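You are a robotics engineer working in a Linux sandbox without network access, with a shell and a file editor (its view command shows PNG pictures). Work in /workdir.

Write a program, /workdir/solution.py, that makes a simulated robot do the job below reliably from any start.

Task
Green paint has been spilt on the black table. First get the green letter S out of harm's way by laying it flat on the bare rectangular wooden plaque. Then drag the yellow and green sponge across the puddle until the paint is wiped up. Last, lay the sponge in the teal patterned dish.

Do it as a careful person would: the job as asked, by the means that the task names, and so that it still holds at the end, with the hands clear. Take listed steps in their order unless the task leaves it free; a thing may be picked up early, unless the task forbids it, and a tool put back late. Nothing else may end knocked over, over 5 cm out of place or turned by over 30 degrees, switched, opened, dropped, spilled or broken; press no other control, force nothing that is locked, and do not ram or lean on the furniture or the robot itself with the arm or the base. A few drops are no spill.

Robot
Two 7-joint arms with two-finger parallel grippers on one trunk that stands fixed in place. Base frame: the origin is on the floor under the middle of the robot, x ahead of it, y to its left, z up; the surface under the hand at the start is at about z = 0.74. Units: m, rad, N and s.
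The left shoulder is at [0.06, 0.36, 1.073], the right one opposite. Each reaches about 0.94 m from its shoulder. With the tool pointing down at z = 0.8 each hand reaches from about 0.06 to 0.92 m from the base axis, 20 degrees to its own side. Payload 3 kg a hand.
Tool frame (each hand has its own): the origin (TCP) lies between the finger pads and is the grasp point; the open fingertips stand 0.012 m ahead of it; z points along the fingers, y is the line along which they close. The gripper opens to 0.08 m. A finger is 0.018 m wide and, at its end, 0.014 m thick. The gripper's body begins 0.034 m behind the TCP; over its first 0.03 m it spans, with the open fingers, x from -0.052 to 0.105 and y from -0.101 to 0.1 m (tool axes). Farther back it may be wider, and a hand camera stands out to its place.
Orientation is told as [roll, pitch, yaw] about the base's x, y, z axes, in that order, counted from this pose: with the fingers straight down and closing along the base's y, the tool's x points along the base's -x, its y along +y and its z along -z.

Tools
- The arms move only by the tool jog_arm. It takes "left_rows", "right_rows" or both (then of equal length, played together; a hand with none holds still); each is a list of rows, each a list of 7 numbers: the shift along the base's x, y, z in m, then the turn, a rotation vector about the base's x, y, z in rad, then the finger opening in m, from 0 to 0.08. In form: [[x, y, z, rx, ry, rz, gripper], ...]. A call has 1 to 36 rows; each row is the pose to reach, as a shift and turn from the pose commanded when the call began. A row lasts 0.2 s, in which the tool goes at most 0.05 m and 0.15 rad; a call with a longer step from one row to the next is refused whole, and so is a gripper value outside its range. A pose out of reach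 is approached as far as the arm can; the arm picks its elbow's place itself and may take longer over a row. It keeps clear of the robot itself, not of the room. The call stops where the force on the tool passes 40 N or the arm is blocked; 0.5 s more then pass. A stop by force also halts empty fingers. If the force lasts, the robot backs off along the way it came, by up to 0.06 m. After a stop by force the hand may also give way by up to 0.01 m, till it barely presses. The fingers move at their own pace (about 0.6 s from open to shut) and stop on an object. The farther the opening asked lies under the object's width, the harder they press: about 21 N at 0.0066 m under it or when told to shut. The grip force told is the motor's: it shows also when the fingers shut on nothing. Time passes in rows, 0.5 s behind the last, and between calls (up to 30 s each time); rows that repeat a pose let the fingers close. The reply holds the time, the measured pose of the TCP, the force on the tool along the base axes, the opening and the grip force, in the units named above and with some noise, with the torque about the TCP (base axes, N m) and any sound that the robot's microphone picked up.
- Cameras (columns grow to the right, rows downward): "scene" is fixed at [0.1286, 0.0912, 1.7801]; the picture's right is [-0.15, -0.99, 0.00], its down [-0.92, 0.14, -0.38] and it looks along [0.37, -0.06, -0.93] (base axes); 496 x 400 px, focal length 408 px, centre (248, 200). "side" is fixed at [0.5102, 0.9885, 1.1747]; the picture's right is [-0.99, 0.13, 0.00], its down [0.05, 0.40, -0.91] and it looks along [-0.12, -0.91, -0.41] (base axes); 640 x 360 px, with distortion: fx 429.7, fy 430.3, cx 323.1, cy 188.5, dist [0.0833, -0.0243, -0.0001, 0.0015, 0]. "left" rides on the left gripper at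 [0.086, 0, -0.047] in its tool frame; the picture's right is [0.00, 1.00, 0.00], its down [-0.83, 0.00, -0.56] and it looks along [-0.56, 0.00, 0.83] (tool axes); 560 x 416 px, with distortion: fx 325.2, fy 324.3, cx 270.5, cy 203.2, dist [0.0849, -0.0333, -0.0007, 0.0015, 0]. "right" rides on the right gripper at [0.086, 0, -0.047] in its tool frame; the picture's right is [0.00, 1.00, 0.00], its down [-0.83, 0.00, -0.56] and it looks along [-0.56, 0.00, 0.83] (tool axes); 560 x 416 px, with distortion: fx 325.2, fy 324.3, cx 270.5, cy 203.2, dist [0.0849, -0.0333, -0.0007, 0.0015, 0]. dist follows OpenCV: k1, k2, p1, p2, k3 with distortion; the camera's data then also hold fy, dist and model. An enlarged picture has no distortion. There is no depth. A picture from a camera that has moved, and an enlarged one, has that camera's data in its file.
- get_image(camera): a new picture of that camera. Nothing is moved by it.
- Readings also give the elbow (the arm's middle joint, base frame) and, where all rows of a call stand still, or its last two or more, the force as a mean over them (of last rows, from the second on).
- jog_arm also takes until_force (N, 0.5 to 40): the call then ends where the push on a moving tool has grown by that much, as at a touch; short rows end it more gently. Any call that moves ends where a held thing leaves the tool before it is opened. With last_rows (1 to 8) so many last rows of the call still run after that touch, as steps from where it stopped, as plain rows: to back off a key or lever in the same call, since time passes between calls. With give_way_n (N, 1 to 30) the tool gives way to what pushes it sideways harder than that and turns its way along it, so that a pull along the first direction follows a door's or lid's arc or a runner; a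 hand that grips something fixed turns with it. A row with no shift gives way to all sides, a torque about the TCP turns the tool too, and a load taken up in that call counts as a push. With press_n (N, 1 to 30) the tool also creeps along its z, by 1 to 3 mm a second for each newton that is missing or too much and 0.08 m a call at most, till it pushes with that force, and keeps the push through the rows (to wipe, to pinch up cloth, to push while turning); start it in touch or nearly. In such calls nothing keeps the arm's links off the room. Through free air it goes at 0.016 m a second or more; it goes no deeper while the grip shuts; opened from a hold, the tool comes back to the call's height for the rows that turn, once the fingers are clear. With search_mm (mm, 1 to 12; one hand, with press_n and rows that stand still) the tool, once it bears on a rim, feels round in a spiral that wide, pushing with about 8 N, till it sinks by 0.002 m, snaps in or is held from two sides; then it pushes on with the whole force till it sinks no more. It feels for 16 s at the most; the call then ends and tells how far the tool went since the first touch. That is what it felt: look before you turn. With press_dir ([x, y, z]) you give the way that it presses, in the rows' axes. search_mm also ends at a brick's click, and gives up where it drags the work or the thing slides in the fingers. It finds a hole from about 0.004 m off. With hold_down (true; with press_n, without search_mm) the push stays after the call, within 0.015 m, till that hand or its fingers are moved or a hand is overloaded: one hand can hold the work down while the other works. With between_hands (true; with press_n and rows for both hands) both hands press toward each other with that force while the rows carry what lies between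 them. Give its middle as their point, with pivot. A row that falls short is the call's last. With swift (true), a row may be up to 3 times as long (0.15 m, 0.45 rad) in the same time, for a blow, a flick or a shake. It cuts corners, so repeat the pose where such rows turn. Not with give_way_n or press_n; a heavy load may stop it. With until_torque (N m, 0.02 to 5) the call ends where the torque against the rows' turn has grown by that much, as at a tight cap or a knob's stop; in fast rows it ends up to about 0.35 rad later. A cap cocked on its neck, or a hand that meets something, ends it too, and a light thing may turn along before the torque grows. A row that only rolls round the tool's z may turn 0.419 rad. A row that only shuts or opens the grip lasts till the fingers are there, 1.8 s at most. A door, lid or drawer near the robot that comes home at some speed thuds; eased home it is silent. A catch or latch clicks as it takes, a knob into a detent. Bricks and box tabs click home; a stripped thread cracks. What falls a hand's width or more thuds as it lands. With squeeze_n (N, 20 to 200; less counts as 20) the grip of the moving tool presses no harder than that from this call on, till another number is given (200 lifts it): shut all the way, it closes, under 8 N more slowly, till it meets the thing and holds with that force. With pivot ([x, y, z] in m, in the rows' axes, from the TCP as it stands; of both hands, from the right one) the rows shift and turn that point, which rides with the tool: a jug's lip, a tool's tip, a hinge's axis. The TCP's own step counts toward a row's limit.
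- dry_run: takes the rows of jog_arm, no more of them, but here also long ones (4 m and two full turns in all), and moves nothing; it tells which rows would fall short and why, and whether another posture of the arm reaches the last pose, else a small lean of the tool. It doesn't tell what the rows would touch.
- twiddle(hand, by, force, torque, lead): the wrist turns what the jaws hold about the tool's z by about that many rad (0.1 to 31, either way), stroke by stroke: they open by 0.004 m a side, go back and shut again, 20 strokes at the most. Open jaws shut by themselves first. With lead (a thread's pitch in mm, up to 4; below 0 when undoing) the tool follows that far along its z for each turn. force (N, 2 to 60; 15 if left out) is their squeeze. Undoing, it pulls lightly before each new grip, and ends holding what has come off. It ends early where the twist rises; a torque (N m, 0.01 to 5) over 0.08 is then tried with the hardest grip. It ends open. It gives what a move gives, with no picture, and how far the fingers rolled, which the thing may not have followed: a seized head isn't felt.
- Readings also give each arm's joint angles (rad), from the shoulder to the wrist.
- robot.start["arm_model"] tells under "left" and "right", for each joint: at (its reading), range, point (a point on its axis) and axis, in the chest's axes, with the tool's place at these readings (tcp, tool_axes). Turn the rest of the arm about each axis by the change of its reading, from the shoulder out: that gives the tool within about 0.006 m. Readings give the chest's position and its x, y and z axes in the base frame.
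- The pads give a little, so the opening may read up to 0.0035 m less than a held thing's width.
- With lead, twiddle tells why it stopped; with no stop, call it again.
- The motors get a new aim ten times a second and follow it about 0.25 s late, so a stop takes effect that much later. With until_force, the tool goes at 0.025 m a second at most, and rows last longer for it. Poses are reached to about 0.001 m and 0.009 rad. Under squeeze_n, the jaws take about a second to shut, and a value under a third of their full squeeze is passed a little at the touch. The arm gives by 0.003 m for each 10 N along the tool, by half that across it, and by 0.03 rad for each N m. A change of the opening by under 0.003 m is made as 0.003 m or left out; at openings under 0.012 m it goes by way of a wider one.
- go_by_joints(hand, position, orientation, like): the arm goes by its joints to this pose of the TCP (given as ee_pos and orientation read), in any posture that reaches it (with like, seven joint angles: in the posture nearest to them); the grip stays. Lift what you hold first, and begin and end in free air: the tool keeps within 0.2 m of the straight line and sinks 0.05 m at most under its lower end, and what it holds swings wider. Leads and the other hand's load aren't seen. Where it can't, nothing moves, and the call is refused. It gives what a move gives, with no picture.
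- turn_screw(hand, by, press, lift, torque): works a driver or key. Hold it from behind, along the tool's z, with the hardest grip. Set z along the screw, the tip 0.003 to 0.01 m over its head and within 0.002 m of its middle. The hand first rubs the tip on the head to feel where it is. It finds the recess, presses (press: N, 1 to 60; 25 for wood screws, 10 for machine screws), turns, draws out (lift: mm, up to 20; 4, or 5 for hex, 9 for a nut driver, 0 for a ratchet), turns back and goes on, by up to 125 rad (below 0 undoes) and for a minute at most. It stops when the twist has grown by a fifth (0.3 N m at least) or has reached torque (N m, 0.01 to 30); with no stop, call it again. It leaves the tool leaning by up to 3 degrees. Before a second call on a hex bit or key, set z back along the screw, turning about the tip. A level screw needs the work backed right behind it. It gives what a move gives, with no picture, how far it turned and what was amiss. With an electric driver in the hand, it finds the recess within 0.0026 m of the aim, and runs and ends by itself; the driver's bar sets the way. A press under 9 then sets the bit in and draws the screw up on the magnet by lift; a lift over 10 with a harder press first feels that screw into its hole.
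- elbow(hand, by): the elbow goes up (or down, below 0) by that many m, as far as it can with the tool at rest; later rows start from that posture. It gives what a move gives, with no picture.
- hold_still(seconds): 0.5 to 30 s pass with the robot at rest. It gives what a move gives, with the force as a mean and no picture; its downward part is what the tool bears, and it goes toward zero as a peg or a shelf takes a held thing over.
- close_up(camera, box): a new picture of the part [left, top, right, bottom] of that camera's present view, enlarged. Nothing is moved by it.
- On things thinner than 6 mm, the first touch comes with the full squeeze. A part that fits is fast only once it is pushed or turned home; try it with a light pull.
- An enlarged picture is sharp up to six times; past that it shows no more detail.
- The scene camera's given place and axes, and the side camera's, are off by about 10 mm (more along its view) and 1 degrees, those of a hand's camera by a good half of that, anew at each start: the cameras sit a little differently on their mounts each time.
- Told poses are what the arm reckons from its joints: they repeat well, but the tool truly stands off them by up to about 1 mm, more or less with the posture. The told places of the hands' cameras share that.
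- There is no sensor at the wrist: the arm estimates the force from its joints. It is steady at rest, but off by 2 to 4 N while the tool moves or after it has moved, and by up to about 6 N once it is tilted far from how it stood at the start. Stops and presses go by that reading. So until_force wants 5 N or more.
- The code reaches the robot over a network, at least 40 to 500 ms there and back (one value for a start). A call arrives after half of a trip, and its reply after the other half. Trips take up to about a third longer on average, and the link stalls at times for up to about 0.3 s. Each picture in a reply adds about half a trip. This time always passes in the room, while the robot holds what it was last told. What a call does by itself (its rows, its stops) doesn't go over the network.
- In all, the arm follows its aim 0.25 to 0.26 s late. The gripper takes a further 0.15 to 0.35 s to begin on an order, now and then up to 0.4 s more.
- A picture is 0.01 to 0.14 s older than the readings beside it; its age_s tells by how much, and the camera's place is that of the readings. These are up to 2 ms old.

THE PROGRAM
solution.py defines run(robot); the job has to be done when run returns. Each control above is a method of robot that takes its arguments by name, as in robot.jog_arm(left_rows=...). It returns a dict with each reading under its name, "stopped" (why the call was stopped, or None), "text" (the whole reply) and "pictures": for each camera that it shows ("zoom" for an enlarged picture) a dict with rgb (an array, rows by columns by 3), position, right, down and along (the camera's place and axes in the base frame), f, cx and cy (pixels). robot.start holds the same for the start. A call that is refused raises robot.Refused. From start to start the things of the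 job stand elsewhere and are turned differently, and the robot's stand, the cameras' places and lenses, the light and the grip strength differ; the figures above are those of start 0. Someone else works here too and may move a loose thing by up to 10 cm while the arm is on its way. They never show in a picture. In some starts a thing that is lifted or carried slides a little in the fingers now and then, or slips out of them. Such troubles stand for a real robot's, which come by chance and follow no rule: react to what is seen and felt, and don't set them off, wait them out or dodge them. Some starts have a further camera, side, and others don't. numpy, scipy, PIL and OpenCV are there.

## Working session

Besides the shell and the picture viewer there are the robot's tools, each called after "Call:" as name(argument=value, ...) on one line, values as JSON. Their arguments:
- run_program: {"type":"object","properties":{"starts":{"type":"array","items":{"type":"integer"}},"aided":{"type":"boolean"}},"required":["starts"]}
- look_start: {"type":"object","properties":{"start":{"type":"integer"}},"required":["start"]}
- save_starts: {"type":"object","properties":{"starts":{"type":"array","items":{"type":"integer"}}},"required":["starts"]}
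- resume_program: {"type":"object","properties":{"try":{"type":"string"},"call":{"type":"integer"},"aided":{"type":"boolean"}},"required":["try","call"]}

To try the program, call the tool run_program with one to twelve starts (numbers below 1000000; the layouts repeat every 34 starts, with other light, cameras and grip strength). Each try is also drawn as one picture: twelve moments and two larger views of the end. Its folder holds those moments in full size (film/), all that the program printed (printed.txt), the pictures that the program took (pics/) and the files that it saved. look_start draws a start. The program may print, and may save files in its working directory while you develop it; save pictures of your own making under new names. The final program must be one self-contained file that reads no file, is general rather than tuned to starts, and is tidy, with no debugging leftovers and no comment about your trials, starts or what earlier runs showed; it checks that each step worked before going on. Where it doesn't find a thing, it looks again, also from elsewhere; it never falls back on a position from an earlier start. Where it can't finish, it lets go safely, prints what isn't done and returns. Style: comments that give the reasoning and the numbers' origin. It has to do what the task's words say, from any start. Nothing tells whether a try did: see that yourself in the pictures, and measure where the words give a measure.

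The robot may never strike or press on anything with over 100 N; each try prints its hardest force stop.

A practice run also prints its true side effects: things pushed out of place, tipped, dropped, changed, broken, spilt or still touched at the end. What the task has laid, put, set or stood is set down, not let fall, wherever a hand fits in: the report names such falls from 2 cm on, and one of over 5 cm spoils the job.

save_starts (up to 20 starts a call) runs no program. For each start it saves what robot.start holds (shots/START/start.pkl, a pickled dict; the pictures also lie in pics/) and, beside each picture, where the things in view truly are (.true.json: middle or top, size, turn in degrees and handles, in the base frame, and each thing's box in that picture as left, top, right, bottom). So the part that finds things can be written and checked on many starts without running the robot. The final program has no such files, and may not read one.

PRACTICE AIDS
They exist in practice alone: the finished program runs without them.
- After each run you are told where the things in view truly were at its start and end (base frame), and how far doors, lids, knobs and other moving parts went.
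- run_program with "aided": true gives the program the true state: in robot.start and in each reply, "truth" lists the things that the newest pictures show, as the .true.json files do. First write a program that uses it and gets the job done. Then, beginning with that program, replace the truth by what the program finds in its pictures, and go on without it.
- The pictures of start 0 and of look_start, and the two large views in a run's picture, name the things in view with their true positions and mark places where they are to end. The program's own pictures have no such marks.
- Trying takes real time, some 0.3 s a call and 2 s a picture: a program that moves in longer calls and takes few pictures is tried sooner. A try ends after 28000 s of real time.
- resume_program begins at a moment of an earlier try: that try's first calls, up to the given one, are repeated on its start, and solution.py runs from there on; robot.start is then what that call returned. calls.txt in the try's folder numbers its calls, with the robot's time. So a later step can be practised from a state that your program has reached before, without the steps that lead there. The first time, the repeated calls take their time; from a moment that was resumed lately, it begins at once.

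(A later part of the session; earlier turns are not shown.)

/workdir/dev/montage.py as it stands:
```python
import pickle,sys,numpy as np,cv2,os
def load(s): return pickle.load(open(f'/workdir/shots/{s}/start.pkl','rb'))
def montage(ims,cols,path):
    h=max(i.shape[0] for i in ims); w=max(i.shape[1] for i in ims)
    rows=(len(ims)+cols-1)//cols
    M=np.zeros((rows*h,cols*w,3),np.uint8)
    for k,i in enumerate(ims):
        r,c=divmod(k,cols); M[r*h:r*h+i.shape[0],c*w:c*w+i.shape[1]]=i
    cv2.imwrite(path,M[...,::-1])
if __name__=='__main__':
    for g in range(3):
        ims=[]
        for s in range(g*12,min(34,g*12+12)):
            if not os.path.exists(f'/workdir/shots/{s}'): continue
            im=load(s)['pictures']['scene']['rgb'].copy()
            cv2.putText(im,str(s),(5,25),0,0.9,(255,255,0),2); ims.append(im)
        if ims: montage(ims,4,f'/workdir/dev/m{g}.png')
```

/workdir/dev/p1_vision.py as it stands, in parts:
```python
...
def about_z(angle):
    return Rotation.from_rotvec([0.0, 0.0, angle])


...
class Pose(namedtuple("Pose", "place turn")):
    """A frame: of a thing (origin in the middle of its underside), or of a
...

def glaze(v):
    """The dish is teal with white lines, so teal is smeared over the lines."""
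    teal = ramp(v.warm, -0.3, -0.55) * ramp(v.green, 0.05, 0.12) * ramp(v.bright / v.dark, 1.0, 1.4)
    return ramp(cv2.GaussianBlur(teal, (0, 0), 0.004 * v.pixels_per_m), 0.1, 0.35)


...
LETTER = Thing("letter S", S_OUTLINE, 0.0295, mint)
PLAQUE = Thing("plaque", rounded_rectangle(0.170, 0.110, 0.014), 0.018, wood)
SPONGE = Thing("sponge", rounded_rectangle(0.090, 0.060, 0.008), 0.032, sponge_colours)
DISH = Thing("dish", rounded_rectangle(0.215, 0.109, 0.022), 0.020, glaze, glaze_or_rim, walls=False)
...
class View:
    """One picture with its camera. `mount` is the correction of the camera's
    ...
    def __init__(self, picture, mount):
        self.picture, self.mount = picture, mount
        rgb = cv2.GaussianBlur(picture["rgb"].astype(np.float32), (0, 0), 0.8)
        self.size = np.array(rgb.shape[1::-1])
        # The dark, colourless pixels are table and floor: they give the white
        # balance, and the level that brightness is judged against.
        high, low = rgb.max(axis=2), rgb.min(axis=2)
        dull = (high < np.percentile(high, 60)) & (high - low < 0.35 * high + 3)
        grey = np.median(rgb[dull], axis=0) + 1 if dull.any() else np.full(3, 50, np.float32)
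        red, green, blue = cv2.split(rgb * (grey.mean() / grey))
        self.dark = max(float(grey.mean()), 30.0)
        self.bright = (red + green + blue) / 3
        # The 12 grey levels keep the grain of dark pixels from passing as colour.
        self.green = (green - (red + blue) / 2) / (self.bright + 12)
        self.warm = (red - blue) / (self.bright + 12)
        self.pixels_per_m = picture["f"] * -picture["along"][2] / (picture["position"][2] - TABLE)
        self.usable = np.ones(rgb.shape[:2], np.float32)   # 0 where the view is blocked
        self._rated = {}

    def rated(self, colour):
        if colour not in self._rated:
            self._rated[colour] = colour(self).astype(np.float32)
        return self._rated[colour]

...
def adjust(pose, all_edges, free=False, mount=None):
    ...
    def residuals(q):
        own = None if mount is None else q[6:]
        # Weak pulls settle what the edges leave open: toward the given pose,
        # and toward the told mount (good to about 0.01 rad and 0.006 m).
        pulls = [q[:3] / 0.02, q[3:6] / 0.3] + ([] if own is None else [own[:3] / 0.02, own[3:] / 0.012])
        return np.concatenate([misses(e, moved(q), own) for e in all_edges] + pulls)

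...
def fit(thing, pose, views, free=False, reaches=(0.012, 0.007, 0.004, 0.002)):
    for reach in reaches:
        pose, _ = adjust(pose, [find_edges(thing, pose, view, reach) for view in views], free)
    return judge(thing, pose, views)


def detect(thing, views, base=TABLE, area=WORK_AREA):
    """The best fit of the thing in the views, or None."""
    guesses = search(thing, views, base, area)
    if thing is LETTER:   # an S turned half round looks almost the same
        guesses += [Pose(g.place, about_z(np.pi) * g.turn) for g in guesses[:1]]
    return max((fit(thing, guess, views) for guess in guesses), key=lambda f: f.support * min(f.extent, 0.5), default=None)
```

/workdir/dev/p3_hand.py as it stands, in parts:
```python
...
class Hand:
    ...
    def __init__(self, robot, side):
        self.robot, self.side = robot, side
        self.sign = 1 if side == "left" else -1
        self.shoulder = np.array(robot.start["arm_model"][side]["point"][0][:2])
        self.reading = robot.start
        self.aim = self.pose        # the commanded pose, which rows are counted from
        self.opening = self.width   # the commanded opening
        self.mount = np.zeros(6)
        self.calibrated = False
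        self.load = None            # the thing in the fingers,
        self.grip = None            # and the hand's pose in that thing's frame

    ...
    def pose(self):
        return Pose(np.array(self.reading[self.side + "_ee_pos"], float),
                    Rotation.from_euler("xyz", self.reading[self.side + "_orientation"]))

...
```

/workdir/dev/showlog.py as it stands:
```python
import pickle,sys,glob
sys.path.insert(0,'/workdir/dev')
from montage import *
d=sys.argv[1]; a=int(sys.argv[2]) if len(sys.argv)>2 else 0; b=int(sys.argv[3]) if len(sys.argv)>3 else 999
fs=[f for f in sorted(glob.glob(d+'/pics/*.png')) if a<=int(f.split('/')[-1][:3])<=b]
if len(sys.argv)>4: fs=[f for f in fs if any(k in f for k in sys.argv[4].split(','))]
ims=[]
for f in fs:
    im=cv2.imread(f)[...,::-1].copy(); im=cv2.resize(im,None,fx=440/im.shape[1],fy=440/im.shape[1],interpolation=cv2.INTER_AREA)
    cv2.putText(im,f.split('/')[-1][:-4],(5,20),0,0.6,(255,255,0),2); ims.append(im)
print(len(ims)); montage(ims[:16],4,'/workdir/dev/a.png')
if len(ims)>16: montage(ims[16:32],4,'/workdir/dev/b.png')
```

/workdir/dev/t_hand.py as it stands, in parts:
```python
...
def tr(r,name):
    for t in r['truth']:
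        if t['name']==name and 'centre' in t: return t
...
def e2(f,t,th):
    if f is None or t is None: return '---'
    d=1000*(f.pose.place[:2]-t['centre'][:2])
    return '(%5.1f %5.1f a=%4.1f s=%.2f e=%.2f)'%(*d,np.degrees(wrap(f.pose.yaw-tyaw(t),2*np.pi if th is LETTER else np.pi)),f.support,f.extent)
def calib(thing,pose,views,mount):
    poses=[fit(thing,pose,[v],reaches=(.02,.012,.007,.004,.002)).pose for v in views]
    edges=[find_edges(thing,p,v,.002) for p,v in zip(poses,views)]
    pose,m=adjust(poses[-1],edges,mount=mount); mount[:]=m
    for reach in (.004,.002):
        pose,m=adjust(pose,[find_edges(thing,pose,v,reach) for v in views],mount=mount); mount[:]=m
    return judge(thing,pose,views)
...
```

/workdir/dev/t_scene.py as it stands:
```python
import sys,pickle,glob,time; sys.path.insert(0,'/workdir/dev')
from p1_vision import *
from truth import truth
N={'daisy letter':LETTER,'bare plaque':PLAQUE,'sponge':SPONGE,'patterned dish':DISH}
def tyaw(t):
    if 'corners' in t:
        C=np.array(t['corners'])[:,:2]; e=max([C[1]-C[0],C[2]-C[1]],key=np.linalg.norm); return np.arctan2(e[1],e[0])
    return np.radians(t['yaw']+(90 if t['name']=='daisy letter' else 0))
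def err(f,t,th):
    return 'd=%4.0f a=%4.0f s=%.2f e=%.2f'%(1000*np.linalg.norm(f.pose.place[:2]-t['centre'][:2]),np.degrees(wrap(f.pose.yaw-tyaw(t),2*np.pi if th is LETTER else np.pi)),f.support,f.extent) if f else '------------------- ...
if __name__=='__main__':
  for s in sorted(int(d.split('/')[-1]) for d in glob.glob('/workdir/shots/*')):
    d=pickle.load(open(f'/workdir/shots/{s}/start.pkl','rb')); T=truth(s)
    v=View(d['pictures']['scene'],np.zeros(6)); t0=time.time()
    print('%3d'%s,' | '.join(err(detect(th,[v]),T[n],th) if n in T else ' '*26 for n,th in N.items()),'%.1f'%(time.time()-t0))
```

Call:
run_program(starts=[1,3,6,8,10,13,19,20,29], aided=true)

```text
start 1: the program ran to its end; ended at 67 s after 44 calls; force stops 0; side effects: sponge was laid on the spill, not wiped over it; picture: runs/007_start1/film.png
truly, at the start (base frame, m): daisy letter middle [0.688, 0.024, 0.758], turned -90.0 degrees; bare plaque middle [0.494, 0.396, 0.749], turned 71.0 degrees; sponge middle [0.489, -0.09, 0.756]; patterned dish top [0.514, -0.388, 0.745], turned 85.0 degrees; filler crumb middle [0.519, 0.202, 0.741], turned -90.0 degrees; stencilled serif letter middle [0.563, 0.157, 0.755], turned -90.0 degrees; mosaic letter middle [0.668, 0.323, 0.755], turned -90.0 degrees; patterned dish middle [0.514, -0.388, 0.75], turned 85.0 degrees; tub lid middle [0.754, 0.161, 0.789], turned -144.0 degrees; filler tub middle [0.754, 0.161, 0.765], turned -144.0 degrees; stencilled tee letter middle [0.665, 0.449, 0.755], turned -90.0 degrees; flowered mug middle [0.761, -0.145, 0.791], turned -154.0 degrees; filler crumb middle [0.662, -0.082, 0.741], turned -39.0 degrees
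truly, at the end (base frame, m): daisy letter middle [0.688, 0.024, 0.758], turned -90.0 degrees; bare plaque middle [0.494, 0.396, 0.749], turned 71.0 degrees; sponge middle [0.489, -0.09, 0.756]; patterned dish top [0.514, -0.388, 0.745], turned 85.0 degrees; filler crumb middle [0.662, -0.082, 0.741], turned -39.0 degrees; stencilled serif letter middle [0.563, 0.157, 0.755], turned -90.0 degrees; flowered mug middle [0.761, -0.145, 0.791], turned -154.0 degrees; filler crumb middle [0.519, 0.202, 0.741], turned -90.0 degrees; patterned dish middle [0.514, -0.388, 0.75], turned 85.0 degrees; tub lid middle [0.754, 0.161, 0.789], turned -144.0 degrees; filler tub middle [0.754, 0.161, 0.765], turned -144.0 degrees; stencilled tee letter middle [0.665, 0.449, 0.755], turned -90.0 degrees; jar lid middle [0.878, 0.083, 0.805], turned -97.0 degrees; mint paint jar middle [0.878, 0.083, 0.775], turned -97.0 degrees; mosaic letter middle [0.668, 0.323, 0.755], turned -90.0 degrees

start 3: the program ran to its end; ended at 87 s after 44 calls; force stops 0; side effects: sponge was laid on the spill, not wiped over it; picture: runs/007_start3/film.png
truly, at the start (base frame, m): daisy letter middle [0.638, 0.024, 0.758], turned -90.0 degrees; bare plaque middle [0.405, 0.422, 0.749], turned 179.0 degrees; sponge middle [0.372, -0.119, 0.756]; patterned dish top [0.4, -0.325, 0.745], turned 102.0 degrees; tub lid middle [0.704, 0.16, 0.789], turned -144.0 degrees; mosaic letter middle [0.618, 0.322, 0.755], turned -90.0 degrees; filler tub middle [0.704, 0.16, 0.765], turned -144.0 degrees; stencilled serif letter middle [0.513, 0.156, 0.755], turned -90.0 degrees; flowered mug middle [0.711, -0.145, 0.791], turned -154.0 degrees; stencilled tee letter middle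 [0.615, 0.449, 0.755], turned -90.0 degrees; jar lid middle [0.867, 0.334, 0.819], turned -155.0 degrees; filler crumb middle [0.612, -0.082, 0.741], turned -39.0 degrees; jar lid middle [0.828, 0.082, 0.805], turned -97.0 degrees; sage paint jar middle [0.867, 0.334, 0.782], turned -155.0 degrees; mint paint jar middle [0.828, 0.082, 0.775], turned -97.0 degrees; patterned dish middle [0.4, -0.325, 0.75], turned 102.0 degrees
truly, at the end (base frame, m): daisy letter middle [0.638, 0.024, 0.758], turned -90.0 degrees; bare plaque middle [0.405, 0.422, 0.749], turned 179.0 degrees; sponge middle [0.372, -0.119, 0.756]; patterned dish top [0.4, -0.325, 0.745], turned 102.0 degrees; patterned dish middle [0.4, -0.325, 0.75], turned 102.0 degrees; stencilled serif letter middle [0.513, 0.156, 0.755], turned -90.0 degrees; flowered mug middle [0.711, -0.145, 0.791], turned -154.0 degrees; filler crumb middle [0.469, 0.202, 0.741], turned -90.0 degrees; stencilled tee letter middle [0.615, 0.449, 0.755], turned -90.0 degrees; tub lid middle [0.704, 0.16, 0.789], turned -144.0 degrees; filler tub middle [0.704, 0.16, 0.765], turned -144.0 degrees; mosaic letter middle [0.618, 0.322, 0.755], turned -90.0 degrees

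start 6: the program ran to its end; ended at 75 s after 44 calls; force stops 0; side effects: sponge was laid on the spill, not wiped over it; picture: runs/007_start6/film.png
truly, at the start (base frame, m): daisy letter middle [0.738, -0.026, 0.758], turned -90.0 degrees; bare plaque middle [0.519, 0.319, 0.749], turned 29.0 degrees; sponge middle [0.489, -0.134, 0.756]; patterned dish top [0.548, -0.353, 0.745], turned 78.0 degrees; filler crumb middle [0.569, 0.152, 0.741], turned -90.0 degrees; stencilled serif letter middle [0.613, 0.106, 0.755], turned -90.0 degrees; patterned dish middle [0.548, -0.353, 0.75], turned 78.0 degrees; mosaic letter middle [0.718, 0.272, 0.755], turned -90.0 degrees; tub lid middle [0.804, 0.11, 0.789], turned -144.0 degrees; flowered mug middle [0.811, -0.195, 0.791], turned -154.0 degrees; filler tub middle [0.804, 0.11, 0.765], turned -144.0 degrees; filler crumb middle [0.712, -0.132, 0.741], turned -39.0 degrees; stencilled tee letter middle [0.715, 0.399, 0.755], turned -90.0 degrees; jar lid middle [0.928, 0.032, 0.805], turned -97.0 degrees
truly, at the end (base frame, m): daisy letter middle [0.738, -0.026, 0.758], turned -90.0 degrees; bare plaque middle [0.519, 0.319, 0.749], turned 29.0 degrees; sponge middle [0.489, -0.134, 0.756]; patterned dish top [0.548, -0.353, 0.745], turned 78.0 degrees; patterned dish middle [0.548, -0.353, 0.75], turned 78.0 degrees; stencilled serif letter middle [0.613, 0.106, 0.755], turned -90.0 degrees; filler crumb middle [0.569, 0.152, 0.741], turned -90.0 degrees; flowered mug middle [0.811, -0.195, 0.791], turned -154.0 degrees; tub lid middle [0.804, 0.11, 0.789], turned -144.0 degrees; filler tub middle [0.804, 0.11, 0.765], turned -144.0 degrees

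start 8: the program ran to its end; ended at 70 s after 44 calls; force stops 0; side effects: sponge was laid on the spill, not wiped over it; picture: runs/007_start8/film.png
truly, at the start (base frame, m): daisy letter middle [0.638, 0.024, 0.758], turned -90.0 degrees; bare plaque middle [0.44, 0.37, 0.749], turned -90.0 degrees; sponge middle [0.429, -0.142, 0.756]; patterned dish top [0.459, -0.39, 0.745], turned -67.0 degrees; tub lid middle [0.704, 0.16, 0.789], turned -144.0 degrees; filler tub middle [0.704, 0.16, 0.765], turned -144.0 degrees; jar lid middle [0.828, 0.082, 0.805], turned -97.0 degrees; mosaic letter middle [0.618, 0.322, 0.755], turned -90.0 degrees; stencilled serif letter middle [0.513, 0.156, 0.755], turned -90.0 degrees; jar lid middle [0.867, 0.334, 0.819], turned -155.0 degrees; patterned dish middle [0.459, -0.39, 0.75], turned -67.0 degrees; mint paint jar middle [0.828, 0.082, 0.775], turned -97.0 degrees; flowered mug middle [0.711, -0.145, 0.791], turned -154.0 degrees; bottle cap middle [0.945, 0.048, 0.934], turned -119.0 degrees; black paintbrush middle [0.943, 0.178, 0.829], turned -129.0 degrees; sage paint jar middle [0.867, 0.334, 0.782], turned -155.0 degrees
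truly, at the end (base frame, m): daisy letter middle [0.638, 0.024, 0.758], turned -90.0 degrees; bare plaque middle [0.44, 0.37, 0.749], turned -90.0 degrees; sponge middle [0.429, -0.142, 0.756]; patterned dish top [0.459, -0.39, 0.745], turned -67.0 degrees; patterned dish middle [0.459, -0.39, 0.75], turned -67.0 degrees; flowered mug middle [0.711, -0.145, 0.791], turned -154.0 degrees; stencilled serif letter middle [0.513, 0.156, 0.755], turned -90.0 degrees; filler crumb middle [0.469, 0.202, 0.741], turned -90.0 degrees; stencilled tee letter middle [0.615, 0.449, 0.755], turned -90.0 degrees; tub lid middle [0.704, 0.16, 0.789], turned -144.0 degrees; filler tub middle [0.704, 0.16, 0.765], turned -144.0 degrees; mosaic letter middle [0.618, 0.322, 0.755], turned -90.0 degrees

start 10: the program ran to its end; ended at 69 s after 44 calls; force stops 0; side effects: sponge was laid on the spill, not wiped over it; picture: runs/007_start10/film.png
truly, at the start (base frame, m): daisy letter middle [0.743, 0.014, 0.758], turned -89.0 degrees; bare plaque middle [0.51, 0.339, 0.749], turned 12.0 degrees; sponge middle [0.594, -0.173, 0.756]; patterned dish top [0.561, -0.38, 0.745], turned 94.0 degrees; stencilled serif letter middle [0.613, 0.156, 0.755], turned -90.0 degrees; filler crumb middle [0.569, 0.202, 0.741], turned -90.0 degrees; patterned dish middle [0.561, -0.38, 0.75], turned 94.0 degrees; mosaic letter middle [0.718, 0.322, 0.755], turned -90.0 degrees; tub lid middle [0.804, 0.16, 0.789], turned -144.0 degrees; flowered mug middle [0.811, -0.145, 0.791], turned -154.0 degrees; filler tub middle [0.804, 0.16, 0.765], turned -144.0 degrees
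truly, at the end (base frame, m): daisy letter middle [0.743, 0.014, 0.758], turned -89.0 degrees; bare plaque middle [0.51, 0.339, 0.749], turned 12.0 degrees; sponge middle [0.594, -0.173, 0.756]; patterned dish top [0.561, -0.38, 0.745], turned 94.0 degrees; filler crumb middle [0.712, -0.082, 0.741], turned -39.0 degrees; flowered mug middle [0.811, -0.145, 0.791], turned -154.0 degrees; patterned dish middle [0.561, -0.38, 0.75], turned 94.0 degrees; stencilled serif letter middle [0.613, 0.156, 0.755], turned -90.0 degrees; filler crumb middle [0.569, 0.202, 0.741], turned -90.0 degrees; tub lid middle [0.804, 0.16, 0.789], turned -144.0 degrees; filler tub middle [0.804, 0.16, 0.765], turned -144.0 degrees; jar lid middle [0.928, 0.082, 0.805], turned -97.0 degrees; mint paint jar middle [0.928, 0.082, 0.775], turned -97.0 degrees; stencilled tee letter middle [0.715, 0.449, 0.755], turned -90.0 degrees; painted crate middle [0.98, -0.389, 0.829], turned -150.0 degrees
truly, parts that move: phone cover turns from 0 (shut) to 175 (open) degrees: -0 at the start, -0 to -0 on the way, -0 at the end

start 13: the program ran to its end; ended at 75 s after 45 calls; force stops 0; side effects: sponge was laid on the spill, not wiped over it; picture: runs/007_start13/film.png
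truly, at the start (base frame, m): daisy letter middle [0.644, 0.042, 0.758], turned -89.0 degrees; bare plaque middle [0.447, 0.433, 0.749], turned 76.0 degrees; sponge middle [0.472, -0.058, 0.756]; patterned dish top [0.467, -0.334, 0.745], turned -83.0 degrees; stencilled serif letter middle [0.513, 0.206, 0.755], turned -90.0 degrees; tub lid middle [0.704, 0.21, 0.789], turned -144.0 degrees; filler tub middle [0.704, 0.21, 0.765], turned -144.0 degrees; mosaic letter middle [0.618, 0.372, 0.755], turned -90.0 degrees; flowered mug middle [0.711, -0.095, 0.791], turned -154.0 degrees; patterned dish middle [0.467, -0.334, 0.75], turned -83.0 degrees; jar lid middle [0.828, 0.132, 0.805], turned -97.0 degrees; filler crumb middle [0.612, -0.032, 0.741], turned -39.0 degrees; mint paint jar middle [0.828, 0.132, 0.775], turned -97.0 degrees; stencilled tee letter middle [0.615, 0.499, 0.755], turned -90.0 degrees; painted crate middle [0.88, -0.339, 0.829], turned -150.0 degrees; jar lid middle [0.867, 0.384, 0.819], turned -155.0 degrees
truly, at the end (base frame, m): daisy letter middle [0.644, 0.042, 0.758], turned -89.0 degrees; bare plaque middle [0.447, 0.433, 0.749], turned 76.0 degrees; sponge middle [0.472, -0.058, 0.756]; patterned dish top [0.467, -0.334, 0.745], turned -83.0 degrees; flowered mug middle [0.711, -0.095, 0.791], turned -154.0 degrees; stencilled serif letter middle [0.513, 0.206, 0.755], turned -90.0 degrees; patterned dish middle [0.467, -0.334, 0.75], turned -83.0 degrees; filler crumb middle [0.469, 0.252, 0.741], turned -90.0 degrees; tub lid middle [0.704, 0.21, 0.789], turned -144.0 degrees; filler tub middle [0.704, 0.21, 0.765], turned -144.0 degrees; stencilled tee letter middle [0.615, 0.499, 0.755], turned -90.0 degrees; jar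 lid middle [0.828, 0.132, 0.805], turned -97.0 degrees; mint paint jar middle [0.828, 0.132, 0.775], turned -97.0 degrees; mosaic letter middle [0.618, 0.372, 0.755], turned -90.0 degrees
truly, parts that move: phone cover turns from 0 (shut) to 175 (open) degrees: -0 at the start, -0 to -0 on the way, -0 at the end

start 19: the program ran to its end; ended at 72 s after 44 calls; force stops 0; side effects: sponge was laid on the spill, not wiped over it; picture: runs/007_start19/film.png
truly, at the start (base frame, m): daisy letter middle [0.638, 0.074, 0.758], turned -90.0 degrees; bare plaque middle [0.408, 0.418, 0.749], turned 179.0 degrees; sponge middle [0.411, -0.076, 0.756]; patterned dish top [0.465, -0.299, 0.745], turned -88.0 degrees; stencilled serif letter middle [0.513, 0.206, 0.755], turned -90.0 degrees; filler crumb middle [0.469, 0.252, 0.741], turned -90.0 degrees; mosaic letter middle [0.618, 0.372, 0.755], turned -90.0 degrees; tub lid middle [0.704, 0.21, 0.789], turned -144.0 degrees; filler tub middle [0.704, 0.21, 0.765], turned -144.0 degrees; flowered mug middle [0.711, -0.095, 0.791], turned -154.0 degrees; filler crumb middle [0.612, -0.032, 0.741], turned -39.0 degrees; patterned dish middle [0.465, -0.299, 0.75], turned -88.0 degrees; stencilled tee letter middle [0.615, 0.499, 0.755], turned -90.0 degrees; jar lid middle [0.828, 0.132, 0.805], turned -97.0 degrees; mint paint jar middle [0.828, 0.132, 0.775], turned -97.0 degrees; jar lid middle [0.867, 0.384, 0.819], turned -155.0 degrees
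truly, at the end (base frame, m): daisy letter middle [0.638, 0.074, 0.758], turned -90.0 degrees; bare plaque middle [0.408, 0.418, 0.749], turned 179.0 degrees; sponge middle [0.411, -0.076, 0.756]; patterned dish top [0.465, -0.299, 0.745], turned -88.0 degrees; patterned dish middle [0.465, -0.299, 0.75], turned -88.0 degrees; flowered mug middle [0.711, -0.095, 0.791], turned -154.0 degrees; stencilled serif letter middle [0.513, 0.206, 0.755], turned -90.0 degrees; filler crumb middle [0.469, 0.252, 0.741], turned -90.0 degrees; stencilled tee letter middle [0.615, 0.499, 0.755], turned -90.0 degrees; mosaic letter middle [0.618, 0.372, 0.755], turned -90.0 degrees; tub lid middle [0.704, 0.21, 0.789], turned -144.0 degrees; filler tub middle [0.704, 0.21, 0.765], turned -144.0 degrees

start 20: the program crashed; ended at 0 s after 1 calls; force stops 0; side effects: sponge was laid on the spill, not wiped over it; picture: runs/007_start20/film.png
truly, at the start (base frame, m): daisy letter middle [0.688, 0.024, 0.758], turned -90.0 degrees; bare plaque middle [0.478, 0.422, 0.749], turned 106.0 degrees; sponge middle [0.462, -0.129, 0.756]; patterned dish top [0.544, -0.373, 0.745], turned 86.0 degrees; mosaic letter middle [0.668, 0.323, 0.755], turned -90.0 degrees; stencilled serif letter middle [0.563, 0.157, 0.755], turned -90.0 degrees; stencilled tee letter middle [0.665, 0.449, 0.755], turned -90.0 degrees; tub lid middle [0.754, 0.161, 0.789], turned -144.0 degrees; filler tub middle [0.754, 0.161, 0.765], turned -144.0 degrees; patterned dish middle [0.544, -0.373, 0.75], turned 86.0 degrees; filler crumb middle [0.586, 0.539, 0.741], turned 14.0 degrees; jar lid middle [0.917, 0.334, 0.819], turned -155.0 degrees; sage paint jar middle [0.917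, 0.334, 0.782], turned -155.0 degrees; flowered mug middle [0.761, -0.145, 0.791], turned -154.0 degrees; jar lid middle [0.878, 0.083, 0.805], turned -97.0 degrees; mint paint jar middle [0.878, 0.083, 0.775], turned -97.0 degrees
truly, at the end (base frame, m): daisy letter middle [0.688, 0.024, 0.758], turned -90.0 degrees; bare plaque middle [0.478, 0.422, 0.749], turned 106.0 degrees; sponge middle [0.462, -0.129, 0.756]; patterned dish top [0.544, -0.373, 0.745], turned 86.0 degrees; mosaic letter middle [0.668, 0.323, 0.755], turned -90.0 degrees; stencilled serif letter middle [0.563, 0.157, 0.755], turned -90.0 degrees; stencilled tee letter middle [0.665, 0.449, 0.755], turned -90.0 degrees; tub lid middle [0.754, 0.161, 0.789], turned -144.0 degrees; filler tub middle [0.754, 0.161, 0.765], turned -144.0 degrees; patterned dish middle [0.544, -0.373, 0.75], turned 86.0 degrees; filler crumb middle [0.586, 0.539, 0.741], turned 14.0 degrees; jar lid middle [0.917, 0.334, 0.819], turned -155.0 degrees; sage paint jar middle [0.917, 0.334, 0.782], turned -155.0 degrees; flowered mug middle [0.761, -0.145, 0.791], turned -154.0 degrees; filler crumb middle [0.662, -0.082, 0.741], turned -39.0 degrees; jar lid middle [0.878, 0.083, 0.805], turned -97.0 degrees
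Traceback (most recent call last):
  File "solution.py", line 488, in run
    L.park(); R.park(); see('scene','scene')
    ~~~~~~^^
  File "solution.py", line 455, in park
    self.travel(Pose.flat([0.45, 0.6 * self.sign], TABLE + 0.31, 0.0))
    ~~~~~~~~~~~^^^^^^^^^^^^^^^^^^^^^^^^^^^^^^^^^^^^^^^^^^^^^^^^^^^^^^^
  File "solution.py", line 451, in travel
    self.move(self.aim.at(max(TRAVEL, self.aim.place[2])), goal.at(height), goal)
    ~~~~~~~~~^^^^^^^^^^^^^^^^^^^^^^^^^^^^^^^^^^^^^^^^^^^^^^^^^^^^^^^^^^^^^^^^^^^^
  File "solution.py", line 444, in move
    stopped = self.follow(poses, **options)
  File "solution.py", line 427, in follow
    self.reading = self.robot.jog_arm(**{self.side + "_rows": rows}, **options)
                   ~~~~~~~~~~~~~~~~~~^^^^^^^^^^^^^^^^^^^^^^^^^^^^^^^^^^^^^^^^^^
Refused: 0.0802 is not a number from 0 to 0.08

start 29: the program ran to its end; ended at 76 s after 44 calls; force stops 0; side effects: sponge was laid on the spill, not wiped over it; picture: runs/007_start29/film.png
truly, at the start (base frame, m): daisy letter middle [0.738, 0.024, 0.758], turned -90.0 degrees; bare plaque middle [0.536, 0.393, 0.749], turned -2.0 degrees; sponge middle [0.497, -0.146, 0.756]; patterned dish top [0.556, -0.384, 0.745], turned 114.0 degrees; patterned dish middle [0.556, -0.384, 0.75], turned 114.0 degrees; filler crumb middle [0.569, 0.202, 0.741], turned -90.0 degrees; stencilled serif letter middle [0.613, 0.156, 0.755], turned -90.0 degrees; filler crumb middle [0.712, -0.082, 0.741], turned -39.0 degrees; flowered mug middle [0.811, -0.145, 0.791], turned -154.0 degrees; mosaic letter middle [0.718, 0.322, 0.755], turned -90.0 degrees; tub lid middle [0.804, 0.16, 0.789], turned -144.0 degrees; stencilled tee letter middle [0.715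, 0.449, 0.755], turned -90.0 degrees; filler tub middle [0.804, 0.16, 0.765], turned -144.0 degrees
truly, at the end (base frame, m): daisy letter middle [0.738, 0.024, 0.758], turned -90.0 degrees; bare plaque middle [0.536, 0.393, 0.749], turned -2.0 degrees; sponge middle [0.497, -0.146, 0.756]; patterned dish top [0.556, -0.384, 0.745], turned 114.0 degrees; patterned dish middle [0.556, -0.384, 0.75], turned 114.0 degrees; flowered mug middle [0.811, -0.145, 0.791], turned -154.0 degrees; stencilled serif letter middle [0.613, 0.156, 0.755], turned -90.0 degrees; filler crumb middle [0.569, 0.202, 0.741], turned -90.0 degrees; stencilled tee letter middle [0.715, 0.449, 0.755], turned -90.0 degrees; tub lid middle [0.804, 0.16, 0.789], turned -144.0 degrees; filler tub middle [0.804, 0.16, 0.765], turned -144.0 degrees
```

```bash
cd /workdir && sed -i 's/self.opening = self.width   # the commanded opening/self.opening = 0.08         # the commanded opening/' dev/p3_hand.py && python dev/showlog.py runs/007_start1 1 999 left,right && cat dev/p1_vision.py dev/p3_hand.py dev/gather.py > solution.py
```

```text
20
```

View /workdir/dev/a.png

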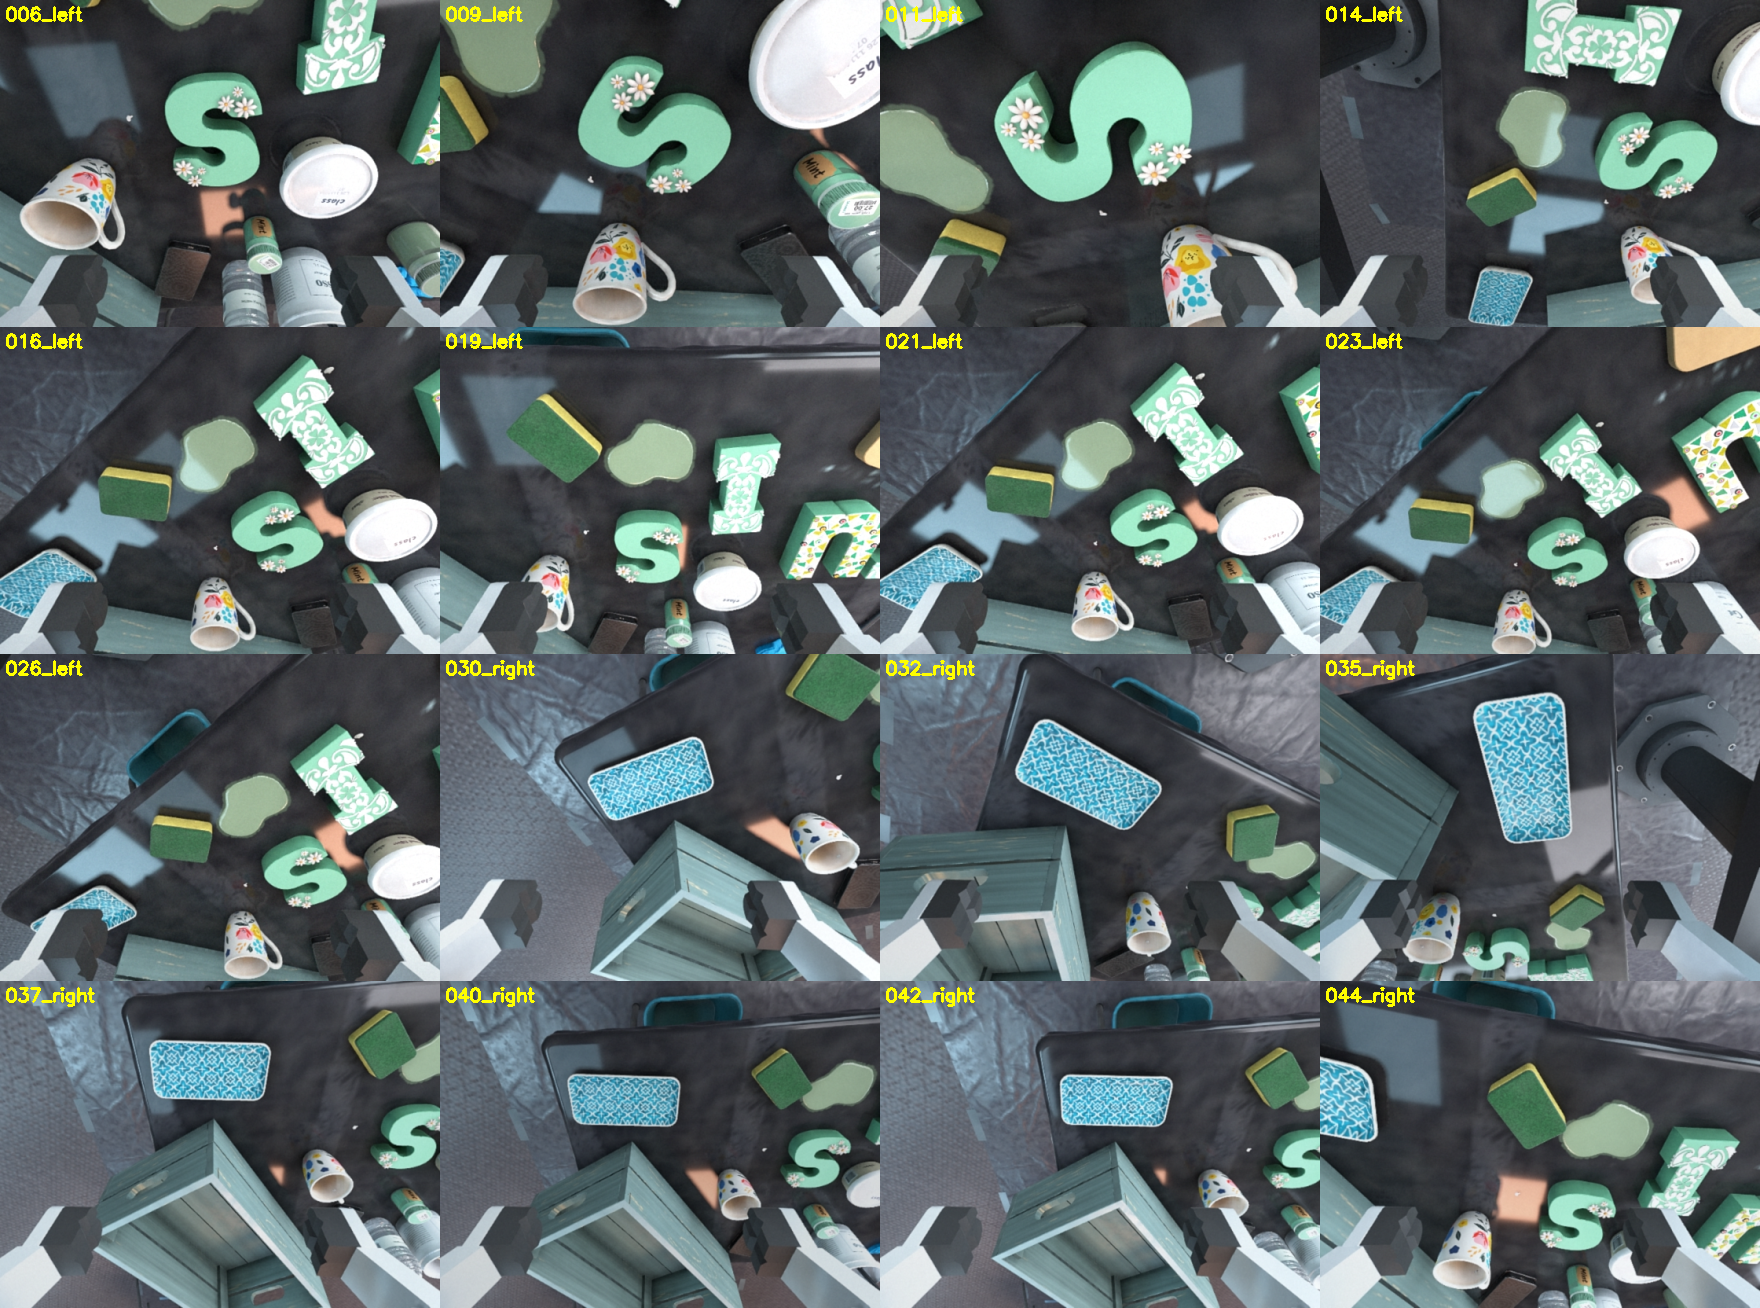

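Call:
run_program(starts=[20], aided=true)

```text
start 20: the program ran to its end; ended at 71 s after 44 calls; force stops 0; side effects: sponge was laid on the spill, not wiped over it; picture: runs/008_start20/film.png
truly, at the start (base frame, m): daisy letter middle [0.688, 0.024, 0.758], turned -90.0 degrees; bare plaque middle [0.478, 0.422, 0.749], turned 106.0 degrees; sponge middle [0.462, -0.129, 0.756]; patterned dish top [0.544, -0.373, 0.745], turned 86.0 degrees; mosaic letter middle [0.668, 0.323, 0.755], turned -90.0 degrees; stencilled serif letter middle [0.563, 0.157, 0.755], turned -90.0 degrees; stencilled tee letter middle [0.665, 0.449, 0.755], turned -90.0 degrees; tub lid middle [0.754, 0.161, 0.789], turned -144.0 degrees; filler tub middle [0.754, 0.161, 0.765], turned -144.0 degrees; patterned dish middle [0.544, -0.373, 0.75], turned 86.0 degrees; filler crumb middle [0.586, 0.539, 0.741], turned 14.0 degrees; jar lid middle [0.917, 0.334, 0.819], turned -155.0 degrees; sage paint jar middle [0.917, 0.334, 0.782], turned -155.0 degrees; flowered mug middle [0.761, -0.145, 0.791], turned -154.0 degrees; jar lid middle [0.878, 0.083, 0.805], turned -97.0 degrees; mint paint jar middle [0.878, 0.083, 0.775], turned -97.0 degrees
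truly, at the end (base frame, m): daisy letter middle [0.688, 0.024, 0.758], turned -90.0 degrees; bare plaque middle [0.478, 0.422, 0.749], turned 106.0 degrees; sponge middle [0.462, -0.129, 0.756]; patterned dish top [0.544, -0.373, 0.745], turned 86.0 degrees; patterned dish middle [0.544, -0.373, 0.75], turned 86.0 degrees; flowered mug middle [0.761, -0.145, 0.791], turned -154.0 degrees; stencilled serif letter middle [0.563, 0.157, 0.755], turned -90.0 degrees; filler crumb middle [0.519, 0.202, 0.741], turned -90.0 degrees; stencilled tee letter middle [0.665, 0.449, 0.755], turned -90.0 degrees; tub lid middle [0.754, 0.161, 0.789], turned -144.0 degrees; filler tub middle [0.754, 0.161, 0.765], turned -144.0 degrees
```

```bash
cd /workdir && mv runs/008_start20 runs/007_start20 2>/dev/null; python - <<'EOF'
import re
s=open('dev/p1_vision.py').read()
s=s.replace("""        dull = (high < np.percentile(high, 60)) & (high - low < 0.35 * high + 3)
""","""        greenish = rgb[..., 1] - rgb.mean(axis=2) > 0.07 * (high + 12)
        dull = (high < np.percentile(high, 60)) & (high - low < 0.35 * high + 3) & ~greenish
""")
s=s.replace('''def glaze(v):''','''def whole_sponge(v):
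    """Closing a gap of 8 mm takes in the shaded wall between scourer and foam."""
    size = int(0.008 * v.pixels_per_m) | 1
    return cv2.morphologyEx(v.rated(sponge_colours), cv2.MORPH_CLOSE, np.ones((size, size), np.uint8))


def glaze(v):''')
s=s.replace("0.032, sponge_colours)","0.032, sponge_colours, whole_sponge)")
s=s.replace("[own[:3] / 0.02, own[3:] / 0.012]","[own[:3] / 0.006, own[3:] / 0.004]")
open('dev/p1_vision.py','w').write(s)
EOF
cat > dev/t7.py <<'EOF'
import sys,pickle,glob,time; sys.path.insert(0,'/workdir/dev')
from t_hand import *
def hv(r,mount,opening=.08):
    p=list(r['pictures'].values())[0]; v=View(p,mount)
    rows,cols=np.indices(v.usable.shape)
    v.usable[(rows>p['cy']+.28*p['f'])&(np.abs(cols-p['cx'])>(opening/2-.012)/.092*p['f'])]=0; return v
def load(s):
    L=pickle.load(open(f'/workdir/runs/007_start{s}/log.pkl','rb')); m={'left':np.zeros(6),'right':np.zeros(6)}
    G={}
    for r in L[1:]:
        side=list(r['pictures'])[0]; G.setdefault(r['tag'],[]).append((hv(r,m[side]),r))
    return L,m,G
def cal(th,G,name,m):
    V=[v for v,r in G[name]]; d=detect(th,V[1:2]); best=None
    for flip in ((0,np.pi) if th is LETTER else (0,)):
        m[:]=0; f=calib(th,Pose(d.pose.place,about_z(flip)*d.pose.turn),V,m)
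        if best is None or f.support>best[0].support: best=(f,m.copy())
    m[:]=best[1]; return best[0]
S=(1,3,6,8,10,13,19,20,29)
if __name__=='__main__':
  for s in S:
    L,m,G=load(s)
    f=cal(LETTER,G,'daisy letter',m['left']); print(s,'S',e2(f,tr(G['daisy letter'][0][1],'daisy letter'),LETTER),np.round(m['left']*1000,1))
    t=tr(G['patterned dish'][0][1],'patterned dish')
    print('   dish det',*[e2(detect(DISH,[v]),t,DISH) for v,r in G['patterned dish']])
    f=cal(DISH,G,'patterned dish',m['right']); print('   dish',e2(f,t,DISH),np.round(m['right']*1000,1))
    print('   sponge',*[e2(detect(SPONGE,[v]),tr(r,'sponge'),SPONGE) for v,r in G['sponge']])
    f=detect(SPONGE,[v for v,r in G['sponge']]); g=fit(SPONGE,f.pose,[v for v,r in G['sponge']],free=True)
    print('   hover',*[e2(fit(SPONGE,f.pose,[v],reaches=(.006,.003,.002)),tr(r,'sponge'),SPONGE) for v,r in G['hover']],'free z %.4f tilt %.1f'%(g.pose.place[2],np.degrees(g.pose.tilt)))
EOF
python dev/t7.py
```

```text
1 S (  0.6  -0.2 a= 0.1 s=0.82 e=2.34) [ 1.9  1.9  0.7 -2.1  0.2  7.4]
   dish det (-12.9   0.6 a=-0.1 s=0.76 e=0.76) ( -7.7  -7.7 a=-0.1 s=0.74 e=0.74) (  2.6  -9.9 a=-0.3 s=0.36 e=0.36)
   dish (  0.8   0.2 a=-0.0 s=0.98 e=2.94) [-3.8  5.1 -1.5  2.9 10.4 -3.7]
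   sponge (  0.7  -0.2 a= 0.7 s=0.28 e=0.28) (  0.6  -0.1 a= 0.6 s=0.20 e=0.20) ( -0.1  -1.0 a= 0.2 s=0.45 e=0.45)
   hover (  1.3  -0.6 a= 0.4 s=0.21 e=0.21) (  1.3  -0.8 a= 0.1 s=0.31 e=0.31) free z 0.7463 tilt 4.9
3 S (  0.4   0.1 a= 0.3 s=0.82 e=2.36) [-1.6  3.   0.1 -4.   0.6 11.3]
   dish det ( -4.9   1.7 a= 0.0 s=0.98 e=0.98) ( -3.2  -3.8 a= 0.2 s=0.97 e=0.97) (  1.5  -6.7 a=-0.2 s=0.74 e=0.74)
   dish (  0.4   0.7 a=-0.3 s=0.91 e=2.74) [-1.1  0.5  5.7  0.4  3.   8.3]
   sponge (  0.1   0.7 a= 0.1 s=0.29 e=0.29) ( -0.4   0.6 a= 0.2 s=0.24 e=0.24) ( -0.1  -0.2 a= 0.2 s=0.19 e=0.19)
   hover ( -1.7   0.4 a= 0.0 s=0.19 e=0.19) ( -2.7   0.5 a=-1.6 s=0.40 e=0.39) free z 0.7456 tilt 1.0
6 S (  0.2   0.1 a= 0.7 s=0.80 e=2.27) [-7.9  5.5 -3.   3.6 -2.9  3.2]
   dish det ( -5.0 -11.9 a=-0.0 s=0.67 e=0.67) (  2.0  -3.1 a=-0.3 s=0.51 e=0.51) (  6.6  -7.6 a=-0.9 s=0.45 e=0.45)
   dish (  0.8  -0.4 a=-0.1 s=0.93 e=2.79) [ 3.5 -0.3 -0.4  6.   1.8 13.8]
   sponge (  1.2  -0.9 a=-1.2 s=0.21 e=0.21) (  0.6  -0.7 a=-0.1 s=0.36 e=0.36) (  2.2  -0.6 a= 0.2 s=0.47 e=0.47)
   hover (  0.5  -0.4 a=-0.3 s=0.44 e=0.44) (  0.8  -0.8 a= 0.2 s=0.33 e=0.28) free z 0.7452 tilt 5.2
8 S (  1.0   0.4 a= 0.5 s=0.82 e=2.36) [ 5.8  2.2  2.   0.4  0.5 -3.9]
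   dish det ( -2.8   3.8 a=-0.5 s=1.00 e=1.00) ( -6.1   2.1 a=-0.3 s=1.00 e=1.00) ( -6.4  -3.0 a=-0.5 s=0.85 e=0.85)
   dish ( -2.1  -0.9 a=-0.1 s=0.95 e=2.85) [-0.2  1.9 -3.8 -4.7  1.9  3.1]
   sponge ( -2.0  -1.2 a= 0.3 s=0.20 e=0.20) ( -2.4  -2.0 a= 0.1 s=0.22 e=0.22) (-10.6 -20.1 a=-89.9 s=0.41 e=0.41)
   hover ( -2.9   0.2 a=-0.2 s=0.22 e=0.22) ( -2.2  -1.3 a=-0.6 s=0.39 e=0.37) free z 0.7458 tilt 3.5
10 S (  0.0   0.1 a= 0.8 s=0.83 e=2.39) [-0.1  5.4  2.  -4.4  1.9  8.9]
   dish det (-11.3   0.9 a=-0.1 s=1.00 e=1.00) ( -8.2  -6.8 a=-0.0 s=1.00 e=1.00) ( -0.6  -8.7 a=-0.1 s=0.83 e=0.83)
   dish ( -1.1  -0.4 a=-0.1 s=0.96 e=2.89) [-4.8  2.8 -0.7  1.7  6.4  0.6]
   sponge (-20.7   1.0 a=88.4 s=0.40 e=0.40) (  1.3   0.7 a=-2.5 s=0.30 e=0.30) ( -2.9  -2.0 a=-1.0 s=0.48 e=0.48)
   hover ( -1.1  -0.2 a=-0.9 s=0.19 e=0.19) ( -1.3   1.0 a=-0.8 s=0.31 e=0.31) free z 0.7465 tilt 6.4
13 S ( -0.6  -0.4 a= 0.2 s=0.81 e=2.31) [-4.4 -0.8 -1.6 -1.6 -0.6 13.5]
   dish det ( -6.4   0.1 a=-0.3 s=0.80 e=0.80) ( -1.3  -7.9 a=-0.2 s=0.74 e=0.74) (  5.8  -9.1 a=-0.7 s=0.64 e=0.64)
   dish (  1.9   0.9 a= 0.0 s=0.94 e=2.81) [-3.6  3.  -4.3  3.   2.6 14.2]
   sponge (  1.1   0.5 a=-0.1 s=0.44 e=0.44) (  2.6   0.6 a= 0.1 s=0.27 e=0.27) (  1.9  -0.1 a= 0.1 s=0.41 e=0.41)
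   hover (  2.2   1.0 a=-1.5 s=0.44 e=0.44) (  2.5   0.8 a=-0.2 s=0.34 e=0.31) free z 0.7477 tilt 3.3
19 S (  0.6   0.8 a= 0.0 s=0.81 e=2.33) [ 1.5 -0.6  1.1  3.5  0.   0.9]
   dish det (  1.7  -4.5 a=-0.1 s=1.00 e=1.00) (  3.4  -1.7 a=-0.4 s=0.99 e=0.99) (  2.6   0.7 a=-0.3 s=0.77 e=0.77)
   dish ( -1.1  -0.2 a=-0.1 s=0.93 e=2.79) [15.1 -0.4 -2.7  3.8  3.3  1.9]
   sponge ( -0.6  -0.1 a=-0.4 s=0.45 e=0.45) (  0.1  -1.6 a=-0.6 s=0.46 e=0.46) ( -2.5  -0.1 a=-1.1 s=0.34 e=0.34)
   hover ( -0.6  -1.6 a=-0.4 s=0.27 e=0.27) ( -0.4  -1.5 a=-0.0 s=0.48 e=0.47) free z 0.7460 tilt 1.8Traceback (most recent call last):
  File "/workdir/dev/t7.py", line 22, in <module>
    L,m,G=load(s)
          ~~~~^^^
  File "/workdir/dev/t7.py", line 8, in load
    L=pickle.load(open(f'/workdir/runs/007_start{s}/log.pkl','rb')); m={'left':np.zeros(6),'right':np.zeros(6)}
                  ~~~~^^^^^^^^^^^^^^^^^^^^^^^^^^^^^^^^^^^^^^^^^^^^
FileNotFoundError: [Errno 2] No such file or directory: '/workdir/runs/007_start20/log.pkl'
```

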